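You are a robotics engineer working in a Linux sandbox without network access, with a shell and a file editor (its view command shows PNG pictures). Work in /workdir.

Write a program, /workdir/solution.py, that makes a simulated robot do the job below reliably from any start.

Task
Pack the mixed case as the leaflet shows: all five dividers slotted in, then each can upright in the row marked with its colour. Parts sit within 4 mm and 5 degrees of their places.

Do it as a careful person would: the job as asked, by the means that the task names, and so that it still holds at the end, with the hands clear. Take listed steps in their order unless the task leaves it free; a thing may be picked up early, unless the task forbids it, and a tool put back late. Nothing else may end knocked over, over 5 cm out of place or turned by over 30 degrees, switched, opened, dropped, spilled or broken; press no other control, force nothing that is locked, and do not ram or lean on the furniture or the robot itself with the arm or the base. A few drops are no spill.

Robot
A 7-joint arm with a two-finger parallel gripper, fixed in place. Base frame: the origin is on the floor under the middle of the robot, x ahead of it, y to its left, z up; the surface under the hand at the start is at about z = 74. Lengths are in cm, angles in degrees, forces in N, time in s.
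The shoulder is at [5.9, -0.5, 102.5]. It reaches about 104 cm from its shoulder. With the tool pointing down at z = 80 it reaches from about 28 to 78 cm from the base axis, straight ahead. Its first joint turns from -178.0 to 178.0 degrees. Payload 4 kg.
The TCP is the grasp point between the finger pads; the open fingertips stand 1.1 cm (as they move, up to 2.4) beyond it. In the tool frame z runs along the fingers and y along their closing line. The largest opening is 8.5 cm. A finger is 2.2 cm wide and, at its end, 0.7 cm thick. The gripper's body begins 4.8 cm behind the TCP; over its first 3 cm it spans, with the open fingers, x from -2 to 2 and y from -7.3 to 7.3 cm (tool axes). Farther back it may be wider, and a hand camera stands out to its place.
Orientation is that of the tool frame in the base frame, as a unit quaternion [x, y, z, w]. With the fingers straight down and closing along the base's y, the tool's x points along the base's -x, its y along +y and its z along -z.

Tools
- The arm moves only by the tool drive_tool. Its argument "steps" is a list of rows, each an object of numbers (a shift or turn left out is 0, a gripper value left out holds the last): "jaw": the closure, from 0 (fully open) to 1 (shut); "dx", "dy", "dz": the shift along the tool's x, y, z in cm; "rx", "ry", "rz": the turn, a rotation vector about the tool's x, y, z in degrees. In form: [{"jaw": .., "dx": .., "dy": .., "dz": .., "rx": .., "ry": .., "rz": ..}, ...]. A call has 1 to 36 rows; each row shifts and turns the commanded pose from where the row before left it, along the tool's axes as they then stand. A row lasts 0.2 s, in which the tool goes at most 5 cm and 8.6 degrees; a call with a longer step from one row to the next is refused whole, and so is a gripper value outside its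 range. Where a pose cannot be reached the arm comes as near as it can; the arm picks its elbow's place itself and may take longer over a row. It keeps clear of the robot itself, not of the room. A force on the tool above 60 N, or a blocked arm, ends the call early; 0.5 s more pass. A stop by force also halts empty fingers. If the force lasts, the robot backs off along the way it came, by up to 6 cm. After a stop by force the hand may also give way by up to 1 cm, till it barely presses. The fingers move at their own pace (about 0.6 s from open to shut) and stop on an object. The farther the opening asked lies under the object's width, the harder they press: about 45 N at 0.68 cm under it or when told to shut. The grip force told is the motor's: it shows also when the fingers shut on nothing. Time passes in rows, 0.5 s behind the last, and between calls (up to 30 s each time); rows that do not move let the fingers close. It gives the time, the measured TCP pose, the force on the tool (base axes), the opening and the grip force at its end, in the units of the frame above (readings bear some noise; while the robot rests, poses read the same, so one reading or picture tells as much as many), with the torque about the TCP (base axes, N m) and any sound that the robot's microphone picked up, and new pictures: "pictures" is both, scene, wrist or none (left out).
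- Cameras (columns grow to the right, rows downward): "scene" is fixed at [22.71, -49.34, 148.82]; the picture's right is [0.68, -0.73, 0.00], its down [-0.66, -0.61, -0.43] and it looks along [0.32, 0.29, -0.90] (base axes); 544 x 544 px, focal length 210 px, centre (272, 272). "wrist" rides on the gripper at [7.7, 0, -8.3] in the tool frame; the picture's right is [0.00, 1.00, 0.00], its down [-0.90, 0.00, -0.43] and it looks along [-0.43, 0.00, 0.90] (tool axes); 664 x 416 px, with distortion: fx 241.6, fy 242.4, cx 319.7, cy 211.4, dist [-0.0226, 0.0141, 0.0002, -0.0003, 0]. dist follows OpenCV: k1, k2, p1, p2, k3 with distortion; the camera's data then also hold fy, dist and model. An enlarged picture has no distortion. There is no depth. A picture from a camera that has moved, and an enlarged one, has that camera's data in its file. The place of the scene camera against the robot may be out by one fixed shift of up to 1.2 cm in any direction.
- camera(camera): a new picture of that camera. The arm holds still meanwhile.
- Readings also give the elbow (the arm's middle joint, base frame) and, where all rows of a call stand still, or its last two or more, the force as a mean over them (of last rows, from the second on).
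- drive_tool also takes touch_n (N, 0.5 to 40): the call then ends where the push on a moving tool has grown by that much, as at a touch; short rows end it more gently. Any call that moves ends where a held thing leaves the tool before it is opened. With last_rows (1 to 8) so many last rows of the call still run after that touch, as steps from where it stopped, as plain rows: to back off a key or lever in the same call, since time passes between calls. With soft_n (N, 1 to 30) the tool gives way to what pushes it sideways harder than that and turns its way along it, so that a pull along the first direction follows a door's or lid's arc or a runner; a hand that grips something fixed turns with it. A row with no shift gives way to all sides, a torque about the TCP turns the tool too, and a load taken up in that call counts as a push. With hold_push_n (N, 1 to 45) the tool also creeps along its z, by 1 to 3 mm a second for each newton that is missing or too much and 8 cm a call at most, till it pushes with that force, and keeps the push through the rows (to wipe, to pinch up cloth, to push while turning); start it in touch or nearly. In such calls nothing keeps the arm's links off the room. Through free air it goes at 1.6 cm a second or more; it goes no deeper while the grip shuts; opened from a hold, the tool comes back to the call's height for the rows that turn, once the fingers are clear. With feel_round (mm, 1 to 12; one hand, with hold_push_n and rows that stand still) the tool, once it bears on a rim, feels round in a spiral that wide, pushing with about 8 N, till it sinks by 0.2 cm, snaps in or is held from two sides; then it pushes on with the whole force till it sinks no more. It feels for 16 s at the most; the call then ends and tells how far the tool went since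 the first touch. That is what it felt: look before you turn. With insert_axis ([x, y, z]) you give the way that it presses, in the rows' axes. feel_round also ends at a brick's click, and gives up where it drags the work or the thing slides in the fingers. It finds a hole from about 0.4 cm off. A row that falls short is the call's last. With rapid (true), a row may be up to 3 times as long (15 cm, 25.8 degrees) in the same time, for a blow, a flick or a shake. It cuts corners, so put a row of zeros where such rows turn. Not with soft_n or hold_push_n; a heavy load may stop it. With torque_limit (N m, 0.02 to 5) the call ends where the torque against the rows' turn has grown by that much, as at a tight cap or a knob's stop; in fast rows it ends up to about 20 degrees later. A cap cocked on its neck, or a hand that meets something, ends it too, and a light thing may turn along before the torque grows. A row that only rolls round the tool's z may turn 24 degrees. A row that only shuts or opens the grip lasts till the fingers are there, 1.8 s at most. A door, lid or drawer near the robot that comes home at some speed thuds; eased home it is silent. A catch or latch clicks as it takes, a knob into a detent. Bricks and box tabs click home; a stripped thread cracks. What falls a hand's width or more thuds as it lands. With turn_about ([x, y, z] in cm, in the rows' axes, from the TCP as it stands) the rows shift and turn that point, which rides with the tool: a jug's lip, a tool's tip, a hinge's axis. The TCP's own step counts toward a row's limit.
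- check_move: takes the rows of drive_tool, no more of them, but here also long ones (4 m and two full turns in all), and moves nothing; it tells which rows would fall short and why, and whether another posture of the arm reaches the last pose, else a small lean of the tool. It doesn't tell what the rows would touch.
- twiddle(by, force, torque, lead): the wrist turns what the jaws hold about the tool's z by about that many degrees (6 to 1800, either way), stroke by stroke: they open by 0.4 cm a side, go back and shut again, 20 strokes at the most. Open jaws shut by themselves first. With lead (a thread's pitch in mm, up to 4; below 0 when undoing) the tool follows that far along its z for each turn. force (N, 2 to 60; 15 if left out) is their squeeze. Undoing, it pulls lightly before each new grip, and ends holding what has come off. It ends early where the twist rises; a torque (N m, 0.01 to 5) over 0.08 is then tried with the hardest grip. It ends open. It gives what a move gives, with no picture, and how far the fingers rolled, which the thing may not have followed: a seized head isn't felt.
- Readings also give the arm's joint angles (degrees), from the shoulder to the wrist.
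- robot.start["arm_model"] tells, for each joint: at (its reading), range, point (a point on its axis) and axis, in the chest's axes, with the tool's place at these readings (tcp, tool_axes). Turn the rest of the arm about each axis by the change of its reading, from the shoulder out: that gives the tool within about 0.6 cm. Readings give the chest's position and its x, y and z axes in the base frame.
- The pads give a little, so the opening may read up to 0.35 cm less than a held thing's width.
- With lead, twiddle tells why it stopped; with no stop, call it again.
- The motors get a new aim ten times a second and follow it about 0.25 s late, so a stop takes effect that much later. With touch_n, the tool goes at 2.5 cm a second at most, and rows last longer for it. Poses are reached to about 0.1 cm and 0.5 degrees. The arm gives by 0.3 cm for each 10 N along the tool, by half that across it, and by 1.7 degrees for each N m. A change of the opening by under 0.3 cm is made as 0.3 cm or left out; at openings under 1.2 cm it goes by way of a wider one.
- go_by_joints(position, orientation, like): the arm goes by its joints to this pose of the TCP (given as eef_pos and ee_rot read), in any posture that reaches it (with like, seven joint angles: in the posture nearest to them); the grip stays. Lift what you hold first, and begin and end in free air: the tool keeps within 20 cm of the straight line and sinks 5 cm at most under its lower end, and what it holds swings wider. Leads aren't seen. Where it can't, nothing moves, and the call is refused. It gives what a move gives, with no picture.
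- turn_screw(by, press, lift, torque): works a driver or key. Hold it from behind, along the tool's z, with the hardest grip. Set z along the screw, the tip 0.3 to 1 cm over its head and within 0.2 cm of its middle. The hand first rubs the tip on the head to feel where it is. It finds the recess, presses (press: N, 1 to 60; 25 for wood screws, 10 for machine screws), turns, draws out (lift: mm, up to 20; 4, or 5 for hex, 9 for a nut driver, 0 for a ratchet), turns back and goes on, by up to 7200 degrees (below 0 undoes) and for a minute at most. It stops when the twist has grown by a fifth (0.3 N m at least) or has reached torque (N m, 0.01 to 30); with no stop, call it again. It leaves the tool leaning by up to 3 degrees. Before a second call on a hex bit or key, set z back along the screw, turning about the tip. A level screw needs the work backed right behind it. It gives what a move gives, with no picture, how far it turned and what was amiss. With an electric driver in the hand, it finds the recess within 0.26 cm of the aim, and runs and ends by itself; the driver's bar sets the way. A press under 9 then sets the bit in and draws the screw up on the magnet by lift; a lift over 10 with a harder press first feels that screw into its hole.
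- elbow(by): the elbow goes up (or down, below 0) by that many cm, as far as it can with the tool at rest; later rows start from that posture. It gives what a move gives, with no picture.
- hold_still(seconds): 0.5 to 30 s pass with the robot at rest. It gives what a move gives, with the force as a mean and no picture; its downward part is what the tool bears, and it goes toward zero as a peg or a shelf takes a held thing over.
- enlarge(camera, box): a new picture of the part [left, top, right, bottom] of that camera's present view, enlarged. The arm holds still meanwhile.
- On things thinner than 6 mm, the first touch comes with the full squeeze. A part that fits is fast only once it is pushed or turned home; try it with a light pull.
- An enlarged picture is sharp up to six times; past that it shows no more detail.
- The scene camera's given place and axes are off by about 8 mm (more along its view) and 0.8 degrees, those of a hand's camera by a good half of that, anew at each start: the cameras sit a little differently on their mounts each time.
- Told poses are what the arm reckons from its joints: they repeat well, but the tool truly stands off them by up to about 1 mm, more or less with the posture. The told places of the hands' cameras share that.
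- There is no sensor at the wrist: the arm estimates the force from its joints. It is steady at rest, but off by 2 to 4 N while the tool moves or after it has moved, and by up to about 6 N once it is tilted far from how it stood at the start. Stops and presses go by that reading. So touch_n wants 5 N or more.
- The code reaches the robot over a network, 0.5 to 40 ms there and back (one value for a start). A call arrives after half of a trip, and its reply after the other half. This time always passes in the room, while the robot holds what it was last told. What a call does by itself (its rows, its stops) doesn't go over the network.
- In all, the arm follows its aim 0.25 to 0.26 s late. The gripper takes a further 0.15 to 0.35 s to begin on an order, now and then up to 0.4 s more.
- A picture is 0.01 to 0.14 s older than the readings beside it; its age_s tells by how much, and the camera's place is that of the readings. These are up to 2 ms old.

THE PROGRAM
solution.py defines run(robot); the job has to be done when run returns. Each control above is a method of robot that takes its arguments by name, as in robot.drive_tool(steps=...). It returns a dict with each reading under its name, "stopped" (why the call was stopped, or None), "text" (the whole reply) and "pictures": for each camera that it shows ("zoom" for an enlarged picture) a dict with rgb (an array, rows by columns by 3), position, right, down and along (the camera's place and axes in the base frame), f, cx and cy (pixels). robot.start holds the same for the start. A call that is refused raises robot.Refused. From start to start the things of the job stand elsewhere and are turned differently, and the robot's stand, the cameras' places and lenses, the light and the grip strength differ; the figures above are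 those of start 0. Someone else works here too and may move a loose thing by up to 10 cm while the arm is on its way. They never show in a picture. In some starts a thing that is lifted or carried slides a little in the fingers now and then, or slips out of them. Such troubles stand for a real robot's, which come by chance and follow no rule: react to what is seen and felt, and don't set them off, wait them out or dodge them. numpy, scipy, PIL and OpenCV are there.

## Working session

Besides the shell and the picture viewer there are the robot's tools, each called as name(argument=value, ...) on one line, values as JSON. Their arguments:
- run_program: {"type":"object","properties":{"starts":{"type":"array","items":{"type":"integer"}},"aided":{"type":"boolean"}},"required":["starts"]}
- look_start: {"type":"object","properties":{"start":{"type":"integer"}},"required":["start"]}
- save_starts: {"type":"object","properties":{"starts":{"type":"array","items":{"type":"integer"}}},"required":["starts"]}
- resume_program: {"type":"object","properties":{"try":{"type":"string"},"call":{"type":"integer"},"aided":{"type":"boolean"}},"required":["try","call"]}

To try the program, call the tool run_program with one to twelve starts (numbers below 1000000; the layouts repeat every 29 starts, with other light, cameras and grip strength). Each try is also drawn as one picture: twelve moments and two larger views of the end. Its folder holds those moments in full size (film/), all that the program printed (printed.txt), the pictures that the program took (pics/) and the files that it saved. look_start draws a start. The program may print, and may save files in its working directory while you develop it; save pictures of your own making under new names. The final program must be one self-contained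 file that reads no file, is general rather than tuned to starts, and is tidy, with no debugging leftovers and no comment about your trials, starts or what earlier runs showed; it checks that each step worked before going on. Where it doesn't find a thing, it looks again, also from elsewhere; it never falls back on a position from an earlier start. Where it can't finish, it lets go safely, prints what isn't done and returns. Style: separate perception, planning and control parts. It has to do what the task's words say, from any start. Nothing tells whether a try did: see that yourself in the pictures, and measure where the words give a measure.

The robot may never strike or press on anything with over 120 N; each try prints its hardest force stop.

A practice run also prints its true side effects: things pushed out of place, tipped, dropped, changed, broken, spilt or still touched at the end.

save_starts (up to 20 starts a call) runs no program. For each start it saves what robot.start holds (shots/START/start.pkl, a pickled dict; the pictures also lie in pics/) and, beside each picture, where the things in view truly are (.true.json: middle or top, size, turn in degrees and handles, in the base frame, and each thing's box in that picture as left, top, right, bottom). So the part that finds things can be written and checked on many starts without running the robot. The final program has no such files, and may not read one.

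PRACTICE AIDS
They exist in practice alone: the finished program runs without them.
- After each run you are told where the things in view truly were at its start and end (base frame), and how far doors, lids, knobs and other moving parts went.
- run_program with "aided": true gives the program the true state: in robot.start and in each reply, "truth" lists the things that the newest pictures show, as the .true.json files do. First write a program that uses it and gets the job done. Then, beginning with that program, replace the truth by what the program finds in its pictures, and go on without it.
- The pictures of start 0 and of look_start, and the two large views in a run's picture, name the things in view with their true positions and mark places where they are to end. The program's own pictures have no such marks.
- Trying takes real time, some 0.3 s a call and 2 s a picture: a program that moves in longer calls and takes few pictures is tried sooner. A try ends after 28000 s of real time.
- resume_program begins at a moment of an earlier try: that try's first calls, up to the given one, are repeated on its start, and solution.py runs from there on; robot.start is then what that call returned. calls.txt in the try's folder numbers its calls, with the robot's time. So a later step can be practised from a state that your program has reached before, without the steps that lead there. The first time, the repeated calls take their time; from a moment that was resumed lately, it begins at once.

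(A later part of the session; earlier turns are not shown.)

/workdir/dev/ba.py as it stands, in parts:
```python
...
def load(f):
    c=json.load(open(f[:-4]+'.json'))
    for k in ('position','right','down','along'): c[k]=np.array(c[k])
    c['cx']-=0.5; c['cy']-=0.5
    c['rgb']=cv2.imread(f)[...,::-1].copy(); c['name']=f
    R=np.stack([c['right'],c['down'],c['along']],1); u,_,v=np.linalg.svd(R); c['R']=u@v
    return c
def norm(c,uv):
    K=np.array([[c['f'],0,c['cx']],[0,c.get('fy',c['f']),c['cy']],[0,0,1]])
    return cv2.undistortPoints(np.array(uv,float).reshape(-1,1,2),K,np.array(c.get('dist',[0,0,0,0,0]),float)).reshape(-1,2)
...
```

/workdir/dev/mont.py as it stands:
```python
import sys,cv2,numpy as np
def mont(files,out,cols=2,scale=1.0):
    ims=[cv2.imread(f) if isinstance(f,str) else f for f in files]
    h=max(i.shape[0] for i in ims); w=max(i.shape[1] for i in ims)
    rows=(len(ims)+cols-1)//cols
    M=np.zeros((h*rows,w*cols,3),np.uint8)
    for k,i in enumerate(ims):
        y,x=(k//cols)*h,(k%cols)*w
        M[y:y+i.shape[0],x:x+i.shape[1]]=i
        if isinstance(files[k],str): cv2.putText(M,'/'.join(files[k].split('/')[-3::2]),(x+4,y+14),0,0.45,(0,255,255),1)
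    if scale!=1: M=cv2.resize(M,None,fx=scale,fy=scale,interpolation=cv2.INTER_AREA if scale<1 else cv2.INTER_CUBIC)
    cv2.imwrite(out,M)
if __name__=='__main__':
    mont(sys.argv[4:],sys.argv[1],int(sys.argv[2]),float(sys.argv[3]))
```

View /tmp/m.png

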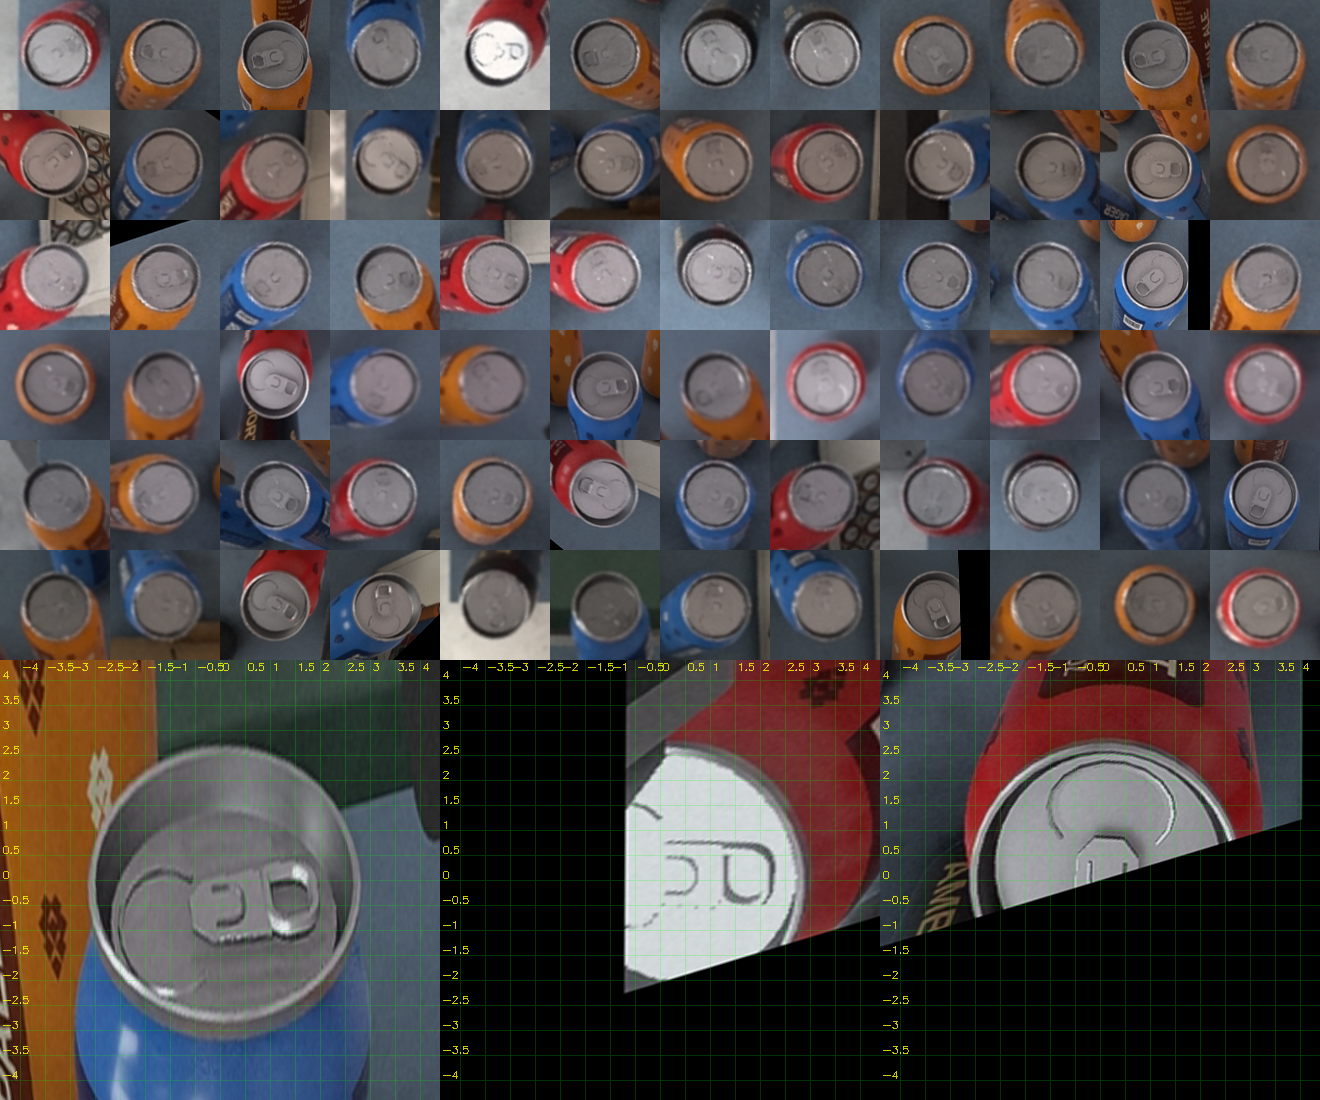

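```bash
mkdir -p /workdir/src; cd /workdir; cat > dev/aided1.py <<'EOF'
import numpy as np, math, json, itertools
from collections import namedtuple
from scipy.spatial.transform import Rotation as Rot
np.set_printoptions(suppress=True,linewidth=200,precision=2)
_print=print
def print(*a):
    with open('log.txt','a') as f: _print(*a,file=f)
UP=np.array([0,0,1.]); SH=np.array([6,0,102.48])
def heading(a): return np.array([math.cos(math.radians(a)),math.sin(math.radians(a)),0.])
def wrap(a): return (a+180)%360-180
def azim(p): return math.degrees(math.atan2(p[1],p[0]-6))
class Pose(namedtuple('Pose','p yaw tilt',defaults=(0.,))):
    @property
    def R(s): return np.column_stack([heading(s.yaw),heading(s.yaw-90),-UP])@Rot.from_euler('y',s.tilt,degrees=True).as_matrix()
    def at(s,z): return s._replace(p=np.r_[s.p[:2],z])
def reach(ps): return np.linalg.norm(ps.p-30.95*ps.R[:,2]-SH)
def clamp(ps):
    while reach(ps)>72.3: ps=ps._replace(p=ps.p-0.2*heading(azim(ps.p)))
    return ps
def tip(w): return math.sqrt(5.75**2-(w/2-0.55)**2)-3.3
def hand_points(w):
    t=tip(w); h=w/2; pts=[]
    chain=[(1.1,h,t),(1.1,h+.7,t),(1.1,h+1.35,t-.7),(1.1,h+1.35,t-3.7),(1.5,h+3.2,t-4.3),(1.5,6.25+.09*w,-6.3-.3*w)]
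    for a,b in zip(chain,chain[1:]):
        for q in np.linspace(a,b,5):
            pts+=[q*[i,j,1] for i in(-1,0,1) for j in(-1,1)]
    pts+=[(x,y,z) for x,z in((-5.4,-8.5),(6.3,-9.5),(8.6,-8.2),(9.8,-10.8),(2,-4.9),(-2,-4.9)) for y in(-1.6,0,1.6)]
    pts+=[4.2*heading(a)+[0,0,z] for a in range(0,360,30) for z in(-10.3,-16,-24)]
    return np.array(pts,float)
def clear(ps,w,cans):
    P=ps.p+hand_points(w)@ps.R.T; d=9.
    for c in cans:
        r=np.linalg.norm(P[:,:2]-c[:2],axis=1)-3.3; z=P[:,2]-89.7
        d=min(d,np.where((r>0)&(z>0),np.hypot(r,z),np.maximum(r,z)).min())
    return d
class Arm:
    def __init__(s,robot): s.r=robot; s.n=0; s.data=[]; s.up(robot.start,'start')
    def up(s,r,tag):
        s.n+=1
        if 'eef_pos' in r:
            s.last=r; s.p=np.array(r['eef_pos'],float); s.R=Rot.from_quat(r['ee_rot']).as_matrix(); s.q=np.array(r['joint angles'])
        s.truth=r.get('truth') or []
        s.data.append(dict(n=s.n-1,tag=tag,truth=s.truth,stopped=r['stopped'],text=r['text'] if r['stopped'] or 'sound' in r['text'] else '',**{k:s.last[k] for k in('t','eef_pos','ee_rot','width','force','ft_torque','gripper_force','joint angles')}))
    @property
    def pose(s): return Pose(s.p,math.degrees(math.atan2(s.R[0,1],-s.R[1,1])),math.degrees(math.asin(s.R[2,0])))
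    def go(s,*poses,step=4.5,tag='go',**kw):
        rows=[];pc,Rc=s.p,s.R; a=s.pose
        for b in poses:
            y0=azim(a.p)+wrap(a.yaw-azim(a.p)); y1=azim(b.p)+wrap(b.yaw-azim(b.p))
            n=max(1,math.ceil(np.linalg.norm(b.p-a.p)/step),math.ceil(math.hypot(y1-y0,b.tilt-a.tilt)/7.5))
            for k in range(1,n+1):
                f=k/n; m=Pose(a.p+(b.p-a.p)*f,y0+(y1-y0)*f,a.tilt+(b.tilt-a.tilt)*f); Rn=m.R
                d=Rc.T@(m.p-pc); rv=Rot.from_matrix(Rc.T@Rn).as_rotvec(degrees=True)
                rows.append(dict(zip(('dx','dy','dz','rx','ry','rz'),map(float,np.r_[d,rv])))); pc,Rc=m.p,Rn
            a=b
        for i in range(0,len(rows),36):
            r=s.r.drive_tool(steps=rows[i:i+36],**kw); s.up(r,tag)
            if r['stopped']: break
        print(s.n-1,tag,b.p,round(b.yaw),b.tilt,'err',s.p-b.p,Rot.from_matrix(Rc.T@s.R).as_rotvec(degrees=True),'F',r['force'],'w',r['width'],r['t'],r['stopped'] or '')
        return r['stopped']
    def jaw(s,w):
        r=s.r.drive_tool(steps=[dict(jaw=float(np.clip(1-w/8.5,0,1)))]); s.up(r,'jaw'); print(s.n-1,'jaw',w,r['width'],r['gripper_force'],r['force'],s.p)
    def pic(s,tag):
        r=s.r.camera(camera='wrist'); s.up(r,'pic:'+tag); return s.truth
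def run(robot):
    a=Arm(robot)
    try: work(robot,a)
    finally: json.dump(a.data,open('data.json','w'))
def work(robot,a):
    cans=[]; racks={}
    def learn(T):
        for t in T:
            if t['name'][-3:]=='can':
                p=np.array(t['centre'])
                if not any(np.linalg.norm(c['p']-p)<3 for c in cans): cans.append(dict(name=t['name'],p=p,done=False))
    T=robot.start['truth']; learn(T)
    a.go(a.pose.at(max(a.p[2],112)))
    for k,az in enumerate((-58,-34,-10,14,38)):
        ps=Pose(SH*[1,1,0]+50*heading(az)+120*UP,az+90,10)
        if k==0: a.up(robot.go_by_joints(position=ps.p.tolist(),orientation=Rot.from_matrix(ps.R).as_quat().tolist(),like=[az,30,0,40,0,110,90]),'joints')
        else: a.go(ps)
        learn(a.pic('survey'))
    case=[t for t in T if t['name']=='can case'][0]; c=np.array(case['centre'][:2]+[0.]); az=azim(c)
    for yaw,tilt,h,back in((az+120,10,116,3),(az+50,0,116,5),(az,25,116,-1),(az-60,0,116,5),(az-120,20,116,0)):
        R=Pose(c,yaw,tilt).R; a.go(Pose(c+h*UP+back*heading(yaw)-R@[7.7,0,-8.3],yaw,tilt)); a.pic('case')
    def upd(T):
        for t in T:
            if t['name']=='can case': case.update(t)
    def at(u,v): return np.array(case['centre'][:2]+[0.])+u*heading(case['yaw'])+v*heading(case['yaw']+90)
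    def near(T,name,p): return min([t for t in T if t['name']==name],key=lambda t:np.linalg.norm(np.array(t['centre'][:2])-p[:2]))
    for name,slots in(('long divider',[(0,-3.6,0),(0,3.6,0)]),('short divider',[(0,0,90),(-7.2,0,90),(7.2,0,90)])):
        D=sorted([t for t in T if t['name']==name],key=lambda t:abs(t['centre'][1]-c[1]))
        for d,(u,v,turn) in zip(D,slots):
            p=np.array(d['centre'][:2]+[0.]); yaw=azim(p)+(d['yaw']-azim(p)+90)%180-90
            a.go(Pose(p+102*UP-3*heading(yaw),yaw,0)); d=near(a.pic('rack'),name,p); a.jaw(2.0)
            p=np.array(d['centre'][:2]+[0.]); yaw=azim(p)+(d['yaw']-azim(p)+90)%180-90
            off=max((-3.6,3.6,0,-7,7),key=lambda o:min(1.2,clear(Pose(p+o*heading(yaw)+82*UP,yaw),2,[k['p'] for k in cans]))-0.01*abs(o-3))
            g=Pose(p+off*heading(yaw)+82*UP,yaw); print('DIV',name,off,clear(g,2,[k['p'] for k in cans]))
            a.go(g.at(92),g.at(86)); a.go(g,touch_n=8,tag='down'); a.jaw(0); a.pic('div_grip'); gz=a.p[2]; off=(a.p-p)@heading(yaw)
            a.go(g.at(gz+5),step=1.5,tag='lift'); a.go(g.at(100),step=3,tag='lift')
            y=az+(case['yaw']+turn-az+90)%180-90
            a.go(Pose(at(u,v)+off*heading(y)+100*UP,y),step=3.5,tag='carry'); upd(a.pic('div_hover'))
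            h=Pose(at(u,v)+off*heading(y),y)
            a.go(h.at(gz+8),step=3); a.go(h.at(gz+7.7)); a.pic('div_low')
            a.go(h.at(gz-1.5),step=1,touch_n=8,tag='insert'); print('SEAT',a.p[2]-gz)
            a.jaw(2); a.go(a.pose.at(102)); a.jaw(8.5)
    for row,name in enumerate(('pale ale can','lager can','red ale can','stout can')):
        for v in (-7.2,7.2,0):
            todo=[k for k in cans if k['name']==name and not k['done']]
            if not todo: continue
            k=min(todo,key=lambda k:np.linalg.norm(k['p'][:2]-SH[:2])); k['done']=True
            others=[o['p'] for o in cans if o is not k]; p=k['p']*[1,1,0]
            if reach(Pose(p+87*UP,0))>72.3: print('FAR',name,p); continue
            yaw=max([azim(p)+i for i in range(-135,136,15)],key=lambda y:min(1.5,clear(Pose(p+87*UP,y),8.5,others))-0.002*abs(y-azim(p)))
            a.go(a.pose.at(98),clamp(Pose(p+98*UP,yaw))); t=near(a.pic('can'),name,p); p=np.array(t['centre'][:2]+[0.])
            g=Pose(p+87*UP,yaw); print('CAN',name,p,clear(g,8.5,others))
            a.go(clamp(g.at(92))); a.go(g,touch_n=8,tag='down'); a.jaw(0); a.pic('can_grip'); gz=a.p[2]; off=(a.p-p)@heading(yaw)
            a.go(clamp(g.at(gz+3)),step=1.5,tag='lift'); a.go(clamp(g.at(96)),clamp(g.at(104.5)),step=3,tag='lift')
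            u=-10.8+7.2*row; q=at(u,v)
            y=min([y for y in case['yaw']+45+90*np.arange(4) if abs(wrap(y-azim(q)))<140],key=lambda y:np.linalg.norm(q+7.7*heading(y)-at(0,0))+0.01*abs(wrap(y-azim(q))))
            a.go(Pose(q+off*heading(y)+104.5*UP,y),step=3.5,tag='carry'); upd(a.pic('can_hover'))
            h=Pose(at(u,v)+off*heading(y),y)
            a.go(h.at(104)); a.go(h.at(gz-1),step=1,touch_n=8,tag='insert'); print('SEAT',a.p[2]-gz)
            a.jaw(7.5); a.go(a.pose.at(98)); a.jaw(8.5); k['p']=at(u,v)
    a.go(a.pose.at(110),Pose(at(0,0)+110*UP,az)); a.pic('end')
EOF
cp dev/aided1.py solution.py
```

```text
(no output)
```

run_program(starts=[3], aided=true)

```text
start 3: the program ran to its end; ended at 434 s after 263 calls; force stops 0; side effects: none; picture: runs/009_start3/film.png
truly, at the start (base frame, cm): can case middle [42.2, -7.2, 77.9], turned 4.0 degrees; long divider middle [49.8, 14.6, 78.3], turned 0.0 degrees; long divider middle [49.8, 11.2, 78.3], turned 0.0 degrees; short divider middle [42.0, -27.6, 78.3], turned 1.0 degrees; short divider middle [42.0, -31.0, 78.3], turned 1.0 degrees; short divider middle [42.1, -34.4, 78.3], turned 1.0 degrees; pale ale can middle [26.9, 42.9, 81.8], turned 57.0 degrees; pale ale can middle [44.1, 42.9, 81.8], turned 2.0 degrees; pale ale can middle [57.7, 35.3, 81.8], turned -43.0 degrees; lager can middle [28.4, 33.0, 81.8], turned -85.0 degrees; lager can middle [45.8, 29.0, 81.8], turned -4.0 degrees; lager can middle [57.4, 24.0, 81.8], turned 32.0 degrees; red ale can middle [27.7, -43.8, 81.8], turned -68.0 degrees; red ale can middle [42.0, -44.3, 81.8], turned -133.0 degrees; red ale can middle [60.0, -32.2, 81.8], turned 43.0 degrees; stout can middle [32.9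, -54.3, 81.8], turned 172.0 degrees
truly, at the end (base frame, cm): can case middle [42.2, -7.2, 77.9], turned 4.0 degrees; long divider middle [42.0, -3.6, 77.9], turned 4.0 degrees; long divider middle [42.5, -10.7, 77.9], turned 4.0 degrees; short divider middle [42.3, -7.2, 77.9], turned -86.0 degrees; short divider middle [35.1, -7.7, 77.9], turned -86.0 degrees; short divider middle [49.4, -6.7, 77.9], turned -86.0 degrees; pale ale can middle [31.9, -15.0, 82.2], turned 40.0 degrees; pale ale can middle [30.9, -1.0, 82.2], turned -87.0 degrees; pale ale can middle [31.5, -8.0, 82.2], turned -118.0 degrees; lager can middle [39.2, -14.4, 82.2], turned -91.0 degrees; lager can middle [38.2, -0.4, 82.2], turned -86.0 degrees; lager can middle [38.5, -7.5, 82.2], turned -34.0 degrees; red ale can middle [46.4, -14.2, 82.2], turned 44.0 degrees; red ale can middle [45.3, 0.2, 82.2], turned 147.0 degrees; red ale can middle [45.9, -6.9, 82.2], turned -55.0 degrees; stout can middle [53.5, -13.6, 82.2], turned 105.0 degrees
```

```bash
cd /workdir; grep -A3 -m1 DIV runs/009_start3/log.txt >/dev/null; awk '/DIV/{c++} c==1' runs/009_start3/log.txt | cut -c1-190;  awk '/CAN/{c++} c==1' runs/009_start3/log.txt | cut -c1-190; grep -E "insert|FAR|DIV|CAN" runs/009_start3/log.txt | cut -c1-150
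```

```text
DIV long divider 3.6 3.5430183398848216
25 go [53.4 11.2 86. ] 0 0.0 err [0.06 0.01 0.02] [-0.11 -0.23 -0.11] F [-0.9, -0.8, -0.2] w 1.96 41.4 
26 down [53.4 11.2 82. ] 0 0.0 err [ 0.02 -0.06 -0.07] [ 0.11  0.34 -0.  ] F [0.0, -0.9, -0.6] w 1.96 43.5 
27 jaw 0 0.3 24.9 [0.9, 0.4, -0.9] [53.43 11.13 81.94]
29 lift [53.4  11.2  86.94] 0 0.0 err [0.   0.03 0.03] [-0.   -0.23 -0.23] F [0.1, -0.7, -1.7] w 0.3 46.8 
30 lift [ 53.4  11.2 100. ] 0 0.0 err [-0.1   0.03  0.  ] [0.   0.34 0.34] F [-0.8, -0.3, -2.3] w 0.3 48.4 
31 carry [ 46.07 -10.54 100.  ] 4 0.0 err [ 0.08 -0.08  0.  ] [-0.22 -0.24  0.1 ] F [1.2, 0.1, -1.3] w 0.3 50.3 
33 go [ 46.07 -10.54  89.94] 4 0.0 err [ 0.05  0.11 -0.05] [ 0.45  0.13 -0.36] F [-0.5, -0.3, -0.5] w 0.3 51.8 
34 go [ 46.07 -10.54  89.64] 4 0.0 err [-0.01 -0.03  0.02] [-0.34 -0.24  0.1 ] F [0.3, -0.7, -0.5] w 0.3 52.5 
36 insert [ 46.07 -10.54  80.44] 4 0.0 err [ 0.02 -0.03  1.12] [-0.01  0.23  0.1 ] F [-0.1, 0.4, -0.2] w 0.3 56.8 stopped in row 10: the force on the tool changed by as much as was asked; th
SEAT -0.37999999999999545
37 jaw 2 2.0 0.1 [-1.1, 0.7, -0.8] [ 46.08 -10.57  81.55]
38 go [ 46.08 -10.57 102.  ] 4 0.22914679945049124 err [0.03 0.03 0.03] [-0.01  0.   -0.  ] F [0.5, -1.3, -1.0] w 2.0 59.4 
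39 jaw 8.5 8.47 0.1 [0.6, -1.3, -1.0] [ 46.11 -10.54 102.02]
40 go [ 46.8  14.6 102. ] 0 0 err [-0.01 -0.13  0.11] [ 0.    0.   -0.11] F [0.1, 0.2, -1.1] w 8.47 63.4 
42 jaw 2.0 1.96 0.2 [-1.0, -0.2, -1.2] [ 46.76  14.57 102.07]
CAN pale ale can [26.9 42.9  0. ] 3.6825516194381076
114 go [26.9 42.9 92. ] 64 0.0 err [ 0.04 -0.09 -0.1 ] [ 0.07  0.32 -0.14] F [-0.5, -0.3, -0.7] w 8.47 165.8 
115 down [26.9 42.9 87. ] 64 0.0 err [0.   0.03 0.01] [-0.16  0.04 -0.08] F [-0.4, -1.5, -0.1] w 8.47 168.3 
116 jaw 0 6.55 29.7 [-0.1, -2.0, -0.8] [26.88 42.96 87.03]
118 lift [26.9  42.9  90.03] 64 0.0 err [-0.02 -0.01  0.1 ] [ 0.18 -0.29  0.27] F [-0.2, -0.8, -6.3] w 6.51 171.2 
119 lift [ 26.9  42.9 104.5] 64 0.0 err [ 0.06 -0.03  0.01] [-0.25 -0.02 -0.08] F [-0.5, 0.0, -6.5] w 6.51 172.7 
120 carry [ 31.96 -15.1  104.5 ] 49 0.0 err [-0.12 -0.07 -0.3 ] [0.1  0.05 0.07] F [0.0, -1.1, -4.2] w 6.51 176.8 
122 go [ 31.96 -15.1  104.  ] 49 0.0 err [ 0.02  0.02 -0.08] [0.1  0.05 0.07] F [-0.2, -0.4, -5.8] w 6.51 177.5 
123 insert [ 31.96 -15.1   86.03] 49 0.0 err [0.04 0.11 1.5 ] [0.1  0.05 0.07] F [-0.1, 0.0, -3.3] w 6.51 185.1 stopped in row 18: the force on the tool changed by as much as was asked; the 
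SEAT 0.5
124 jaw 7.5 7.47 0.1 [-0.1, -0.4, -0.1] [ 32.01 -15.    87.54]
125 go [ 32.01 -15.    98.  ] 49 0.04746478565026097 err [-0.03 -0.01  0.03] [-0.09  0.16  0.  ] F [-1.1, -1.0, -2.1] w 7.47 187.3 
126 jaw 8.5 8.51 0.1 [-1.0, -0.5, -2.4] [ 31.99 -15.01  98.01]
127 go [44.1 42.9 98. ] 48 0.0 err [ 0.   -0.02 -0.19] [-0.31 -0.14  0.08] F [-0.2, -0.9, -1.1] w 8.51 192.7 
DIV long divider 3.6 3.5430183398848216
36 insert [ 46.07 -10.54  80.44] 4 0.0 err [ 0.02 -0.03  1.12] [-0.01  0.23  0.1 ] F [-0.1, 0.4, -0.2] w 0.3 56.8 stopped in row 10: the force on the 
DIV long divider 0 3.4846075789245186
54 insert [41.96 -3.61 80.61] 4 0.0 err [-0.02 -0.    1.11] [0.1  0.35 0.22] F [0.1, -1.0, 0.1] w 0.3 81.7 stopped in row 10: the force on the tool ch
DIV short divider 3.6 3.3453545554897226
72 insert [ 42.45 -10.75  80.44] -86 0.0 err [ 0.07 -0.05  3.26] [ 0.01 -0.32  0.11] F [-0.6, -1.0, 0.0] w 0.3 105.5 stopped in row 8: the force on th
DIV short divider 3.6 2.52691766705372
90 insert [ 35.27 -11.36  80.54] -86 0.0 err [0.05 0.02 3.17] [ 0.4   0.26 -0.13] F [-0.8, 0.1, -0.7] w 0.3 130.1 stopped in row 8: the force on the t
DIV short divider -7 2.9723468341479142
108 insert [48.89  0.34 80.48] -86 0.0 err [ 0.03 -0.04  1.11] [ 0.24  0.09 -0.13] F [-1.0, -0.7, 0.0] w 0.3 155.6 stopped in row 10: the force on the
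CAN pale ale can [26.9 42.9  0. ] 3.6825516194381076
123 insert [ 31.96 -15.1   86.03] 49 0.0 err [0.04 0.11 1.5 ] [0.1  0.05 0.07] F [-0.1, 0.0, -3.3] w 6.51 185.1 stopped in row 18: the force on the to
CAN pale ale can [44.1 42.9  0. ] 4.708821300590484
138 insert [30.86 -0.71 85.93] 319 0.0 err [-0.04 -0.18  1.47] [ 0.04  0.11 -0.14] F [0.5, -0.9, -3.9] w 6.55 213.2 stopped in row 18: the force on th
CAN pale ale can [57.7 35.3  0. ] 2.157015121247998
153 insert [31.48 -8.   85.97] 319 0.0 err [ 0.09 -0.09  1.46] [-0.17  0.19  0.22] F [-1.3, -0.2, -4.4] w 6.55 239.7 stopped in row 19: the force on t
CAN lager can [28.4 33.   0. ] 7.164466949376322
168 insert [ 39.07 -14.68  85.99] 49 0.0 err [0.05 0.1  1.41] [ 0.3  -0.11  0.23] F [-0.7, -2.0, -4.0] w 6.55 267.6 stopped in row 18: the force on th
CAN lager can [45.8 29.   0. ] 2.7476091056031047
183 insert [38.16 -0.31 86.05] 319 0.0 err [0.02 0.07 5.38] [-0.11  0.04 -0.14] F [-1.5, -0.5, -3.3] w 5.37 293.9 stopped in row 14: the force on the 
CAN lager can [57.4 24.   0. ] 9.0
198 insert [38.55 -7.4  85.98] 319 0.0 err [ 0.01 -0.07  1.45] [-0.36  0.01  0.11] F [-0.7, 0.1, -2.6] w 6.55 318.9 stopped in row 19: the force on th
CAN red ale can [ 27.7 -43.8   0. ] 4.111923498348189
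213 insert [ 46.32 -14.1   85.98] 49 0.0 err [ 0.11 -0.03  1.41] [-0.2   0.16 -0.03] F [-0.4, -1.4, -2.4] w 6.55 345.0 stopped in row 19: the force on
CAN red ale can [ 42.  -44.3   0. ] 2.6883138429321014
228 insert [45.32  0.27 85.95] 229 0.0 err [ 0.04 -0.06  1.42] [-0.04  0.36 -0.03] F [-0.3, -0.9, -2.5] w 6.51 371.7 stopped in row 19: the force on t
CAN red ale can [ 60.  -32.2   0. ] 9.0
243 insert [45.84 -6.89 85.95] 229 0.0 err [ 0.06 -0.09  1.59] [0.1  0.05 0.23] F [-0.8, 0.4, -2.2] w 6.55 399.0 stopped in row 18: the force on the t
CAN stout can [ 32.9 -54.3   0. ] 9.0
258 insert [ 53.45 -13.66  85.99] 229 0.0 err [ 0.03 -0.05  1.43] [0.01 0.26 0.07] F [-0.7, -0.1, -1.9] w 6.59 426.0 stopped in row 19: the force on t
```

View /workdir/runs/009_start3/film.png

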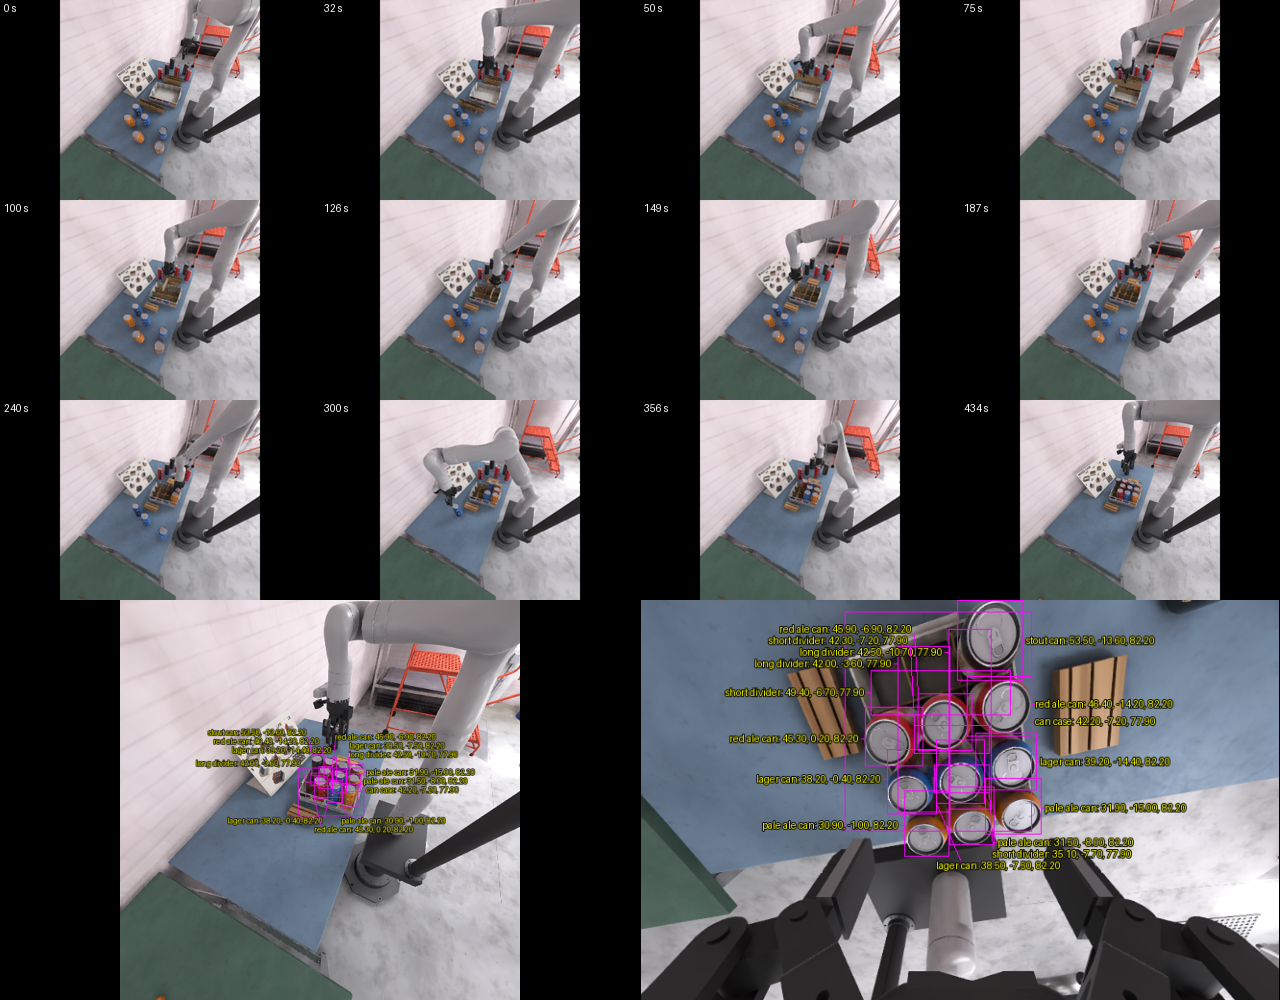

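```bash
cd /workdir; cat > dev/inhand.py <<'EOF'
import json,sys,numpy as np
from scipy.spatial.transform import Rotation as Rot
np.set_printoptions(suppress=True,linewidth=200,precision=1)
for run in sys.argv[1:]:
    D=json.load(open(run+'/data.json')); held=None; print(run)
    for d in D:
        p=np.array(d['eef_pos']); R=Rot.from_quat(d['ee_rot']).as_matrix()
        if 'grip' in d['tag']:
            t=min(d['truth'],key=lambda t:np.linalg.norm(np.array(t['centre'])-p)+100*(t['name']=='can case' or 'holder' in t['name'])); held=t['name']; ref=(np.array(t['centre'])-p)@R; last=ref; lt=0
        elif held:
            c=[t for t in d['truth'] if t['name']==held]
            if c:
                t=min(c,key=lambda t:np.linalg.norm((np.array(t['centre'])-p)@R-last)); rel=(np.array(t['centre'])-p)@R
                if np.linalg.norm(rel-last)>0.3 or abs(t['tilt']-lt)>1: print('  ',d['n'],d['tag'],held,'shift',rel-ref,'tilt',t['tilt'],'w',d['width'],'F',d['gripper_force'],'z',p[2],d['text'][:0]); last=rel; lt=t['tilt']
            if d['tag']=='jaw': held=None
    for l in sorted({l for d in D for l in d['text'].split('\n') if 'sound' in l or 'stopped' in l and 'changed by as much' not in l}): print('  ',l[:250])
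EOF
python3 dev/inhand.py runs/009_start3; grep -m1 insert runs/009_start3/log.txt;  python3 - <<'EOF'
import json,glob,sys
sys.path.insert(0,'/workdir/dev')
from mont import mont
D=json.load(open('/workdir/runs/009_start3/data.json'))
tags=[(d['n'],d['tag']) for d in D if d['tag'].startswith('pic')]
fs=sorted(glob.glob('/workdir/runs/009_start3/pics/*wrist.png'))[1:]
print([(i,)+t for i,t in enumerate(tags)])
mont([fs[i] for i in (11,12,13,19,20,21,30,31,32,42,43,44,55,56,59)],'/tmp/m.png',3,0.75)
EOF
```

```text
runs/009_start3
   67 carry short divider shift [0.  0.  0.4] tilt 3 w 0.3 F 25.1 z 100.02 
   73 jaw short divider shift [0.1 0.1 2.2] tilt 0 w 2.0 F 0.0 z 83.77 
   91 jaw short divider shift [0.1 0.2 2.1] tilt 0 w 1.96 F 0.0 z 83.78 
   178 lift lager can shift [ 0.2 -0.   3.1] tilt 0 w 5.88 F 29.3 z 90.27 
   179 lift lager can shift [0.2 0.1 3.9] tilt 1 w 5.37 F 29.7 z 104.27 
   244 jaw red ale can shift [-0.1 -0.   0.3] tilt 0 w 7.51 F 0.1 z 87.54 
36 insert [ 46.07 -10.54  80.44] 4 0.0 err [ 0.02 -0.03  1.12] [-0.01  0.23  0.1 ] F [-0.1, 0.4, -0.2] w 0.3 56.8 stopped in row 10: the force on the tool changed by as much as was asked; the commanded pose now lies on the row's line, as far along as the tool got
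[(0, 3, 'pic:survey'), (1, 5, 'pic:survey'), (2, 7, 'pic:survey'), (3, 9, 'pic:survey'), (4, 11, 'pic:survey'), (5, 13, 'pic:case'), (6, 15, 'pic:case'), (7, 17, 'pic:case'), (8, 19, 'pic:case'), (9, 21, 'pic:case'), (10, 23, 'pic:rack'), (11, 28, 'pic:div_grip'), (12, 32, 'pic:div_hover'), (13, 35, 'pic:div_low'), (14, 41, 'pic:rack'), (15, 46, 'pic:div_grip'), (16, 50, 'pic:div_hover'), (17, 53, 'pic:div_low'), (18, 59, 'pic:rack'), (19, 64, 'pic:div_grip'), (20, 68, 'pic:div_hover'), (21, 71, 'pic:div_low'), (22, 77, 'pic:rack'), (23, 82, 'pic:div_grip'), (24, 86, 'pic:div_hover'), (25, 89, 'pic:div_low'), (26, 95, 'pic:rack'), (27, 100, 'pic:div_grip'), (28, 104, 'pic:div_hover'), (29, 107, 'pic:div_low'), (30, 113, 'pic:can'), (31, 117, 'pic:can_grip'), (32, 121, 'pic:can_hover'), (33, 128, 'pic:can'), (34, 132, 'pic:can_grip'), (35, 136, 'pic:can_hover'), (36, 143, 'pic:can'), (37, 147, 'pic:can_grip'), (38, 151, 'pic:can_hover'), (39, 158, 'pic:can'), (40, 162, 'pic:can_grip'), (41, 166, 'pic:can_hover'), (42, 173, 'pic:can'), (43, 177, 'pic:can_grip'), (44, 181, 'pic:can_hover'), (45, 188, 'pic:can'), (46, 192, 'pic:can_grip'), (47, 196, 'pic:can_hover'), (48, 203, 'pic:can'), (49, 207, 'pic:can_grip'), (50, 211, 'pic:can_hover'), (51, 218, 'pic:can'), (52, 222, 'pic:can_grip'), (53, 226, 'pic:can_hover'), (54, 233, 'pic:can'), (55, 237, 'pic:can_grip'), (56, 241, 'pic:can_hover'), (57, 248, 'pic:can'), (58, 252, 'pic:can_grip'), (59, 256, 'pic:can_hover'), (60, 263, 'pic:end')]
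```

View /tmp/m.png

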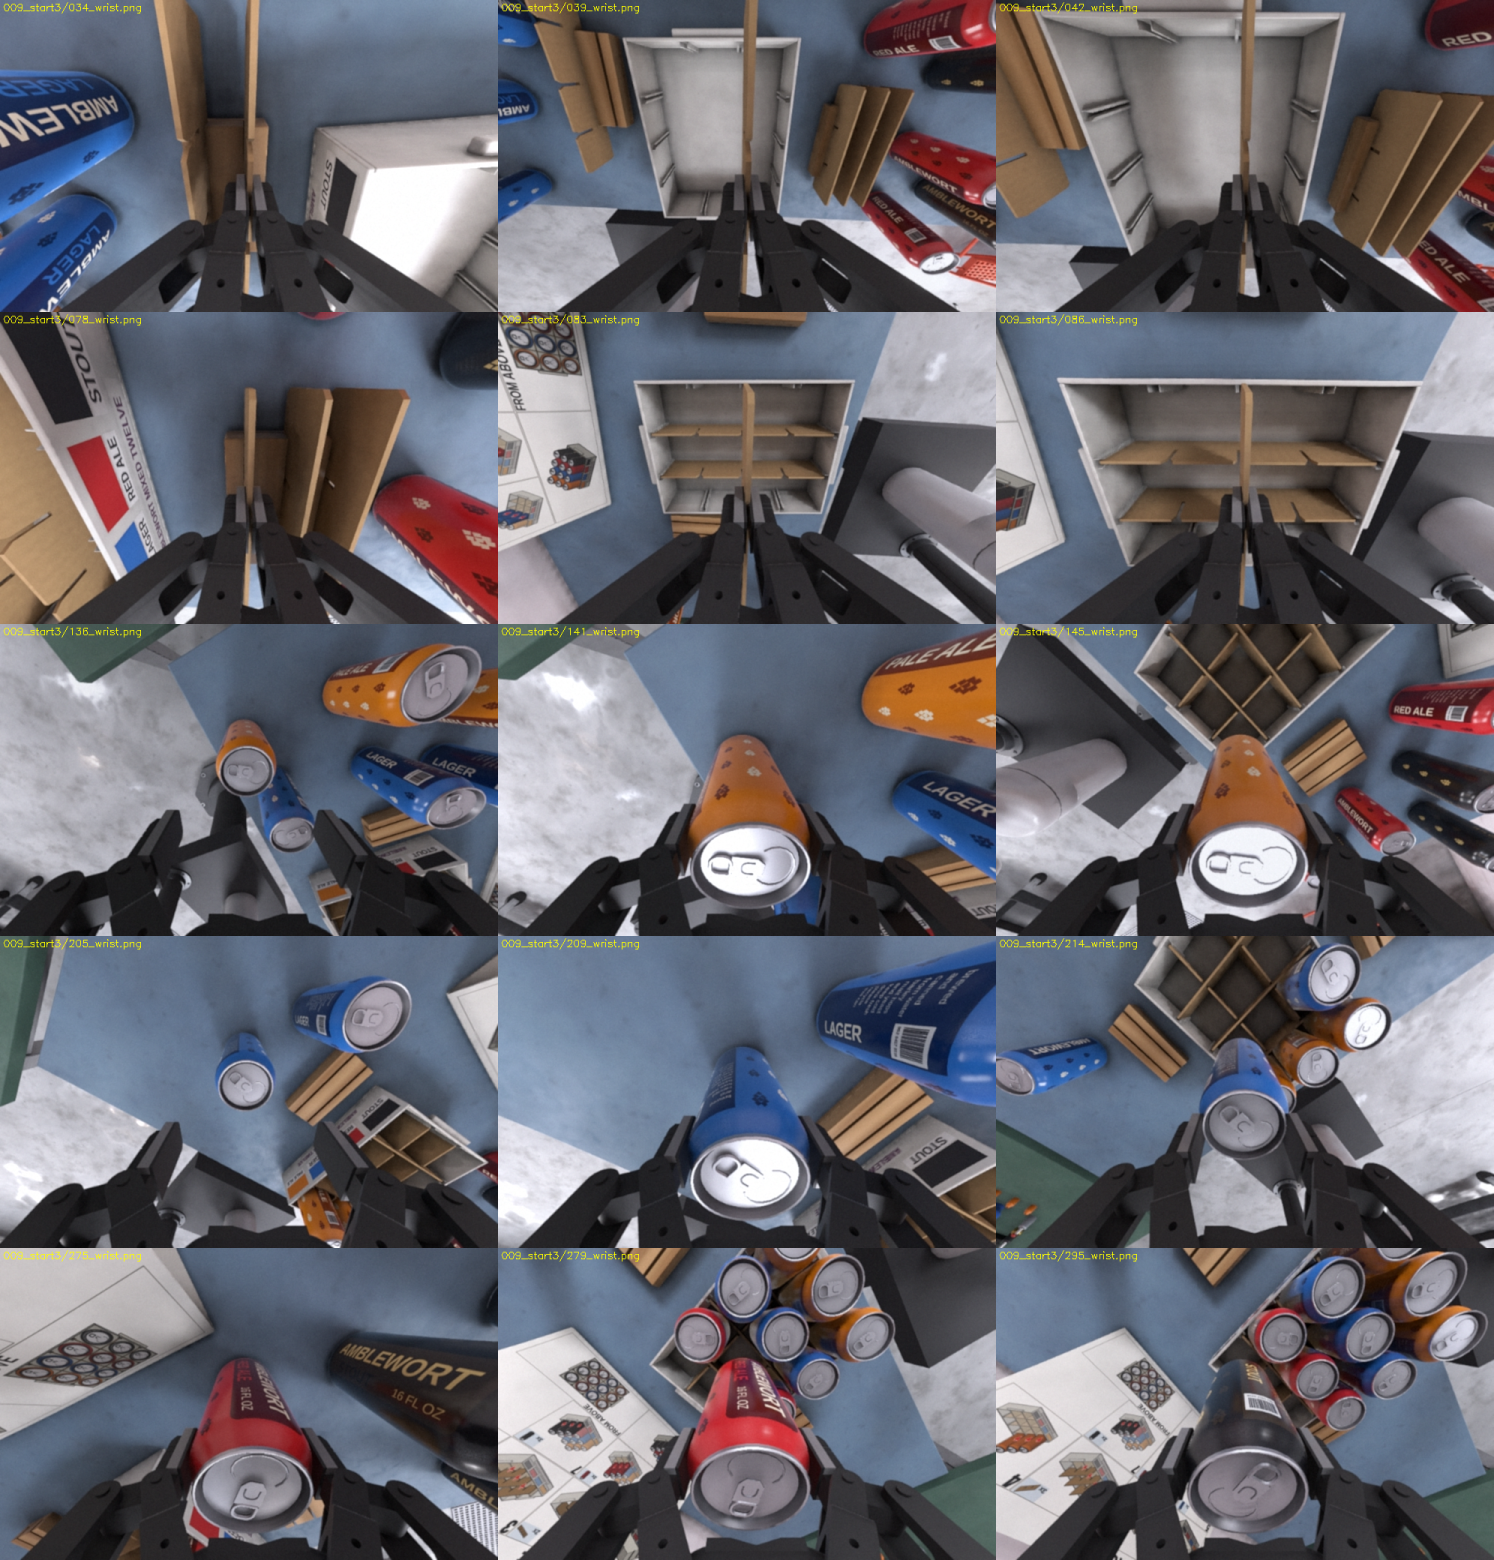

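```bash
cd /workdir; sed -i 's/p+87\*UP/p+86.6*UP/g' dev/aided1.py; python3 - <<'EOF'
s=open('/workdir/dev/aided1.py').read()
# stouts are only listed when few things are in view: take extra looks at the right side
s=s.replace("    case=[t for t in T if t['name']=='can case'][0]; c=","    case=[t for t in T if t['name']=='can case'][0]; c=")
s=s.replace("        for v in (-7.2,7.2,0):\n","        if row==2:\n            a.go(a.pose.at(105),Pose(SH*[1,1,0]+55*heading(-50)+108*UP,-50,25)); learn([t for t in a.pic('more') if t['centre'][1]<c[1]-20])\n        for v in (-7.2,7.2,0):\n")
s=s.replace("    def near(T,name,p): return min([t for t in T if t['name']==name],","    def near(T,name,p): return min([t for t in T if t['name']==name]+[dict(name=name,centre=list(p+[0,0,0]),yaw=0)]*(not any(t['name']==name for t in T)),")
open('/workdir/dev/aided1.py','w').write(s)
EOF
cp dev/aided1.py solution.py
```

```text
(no output)
```

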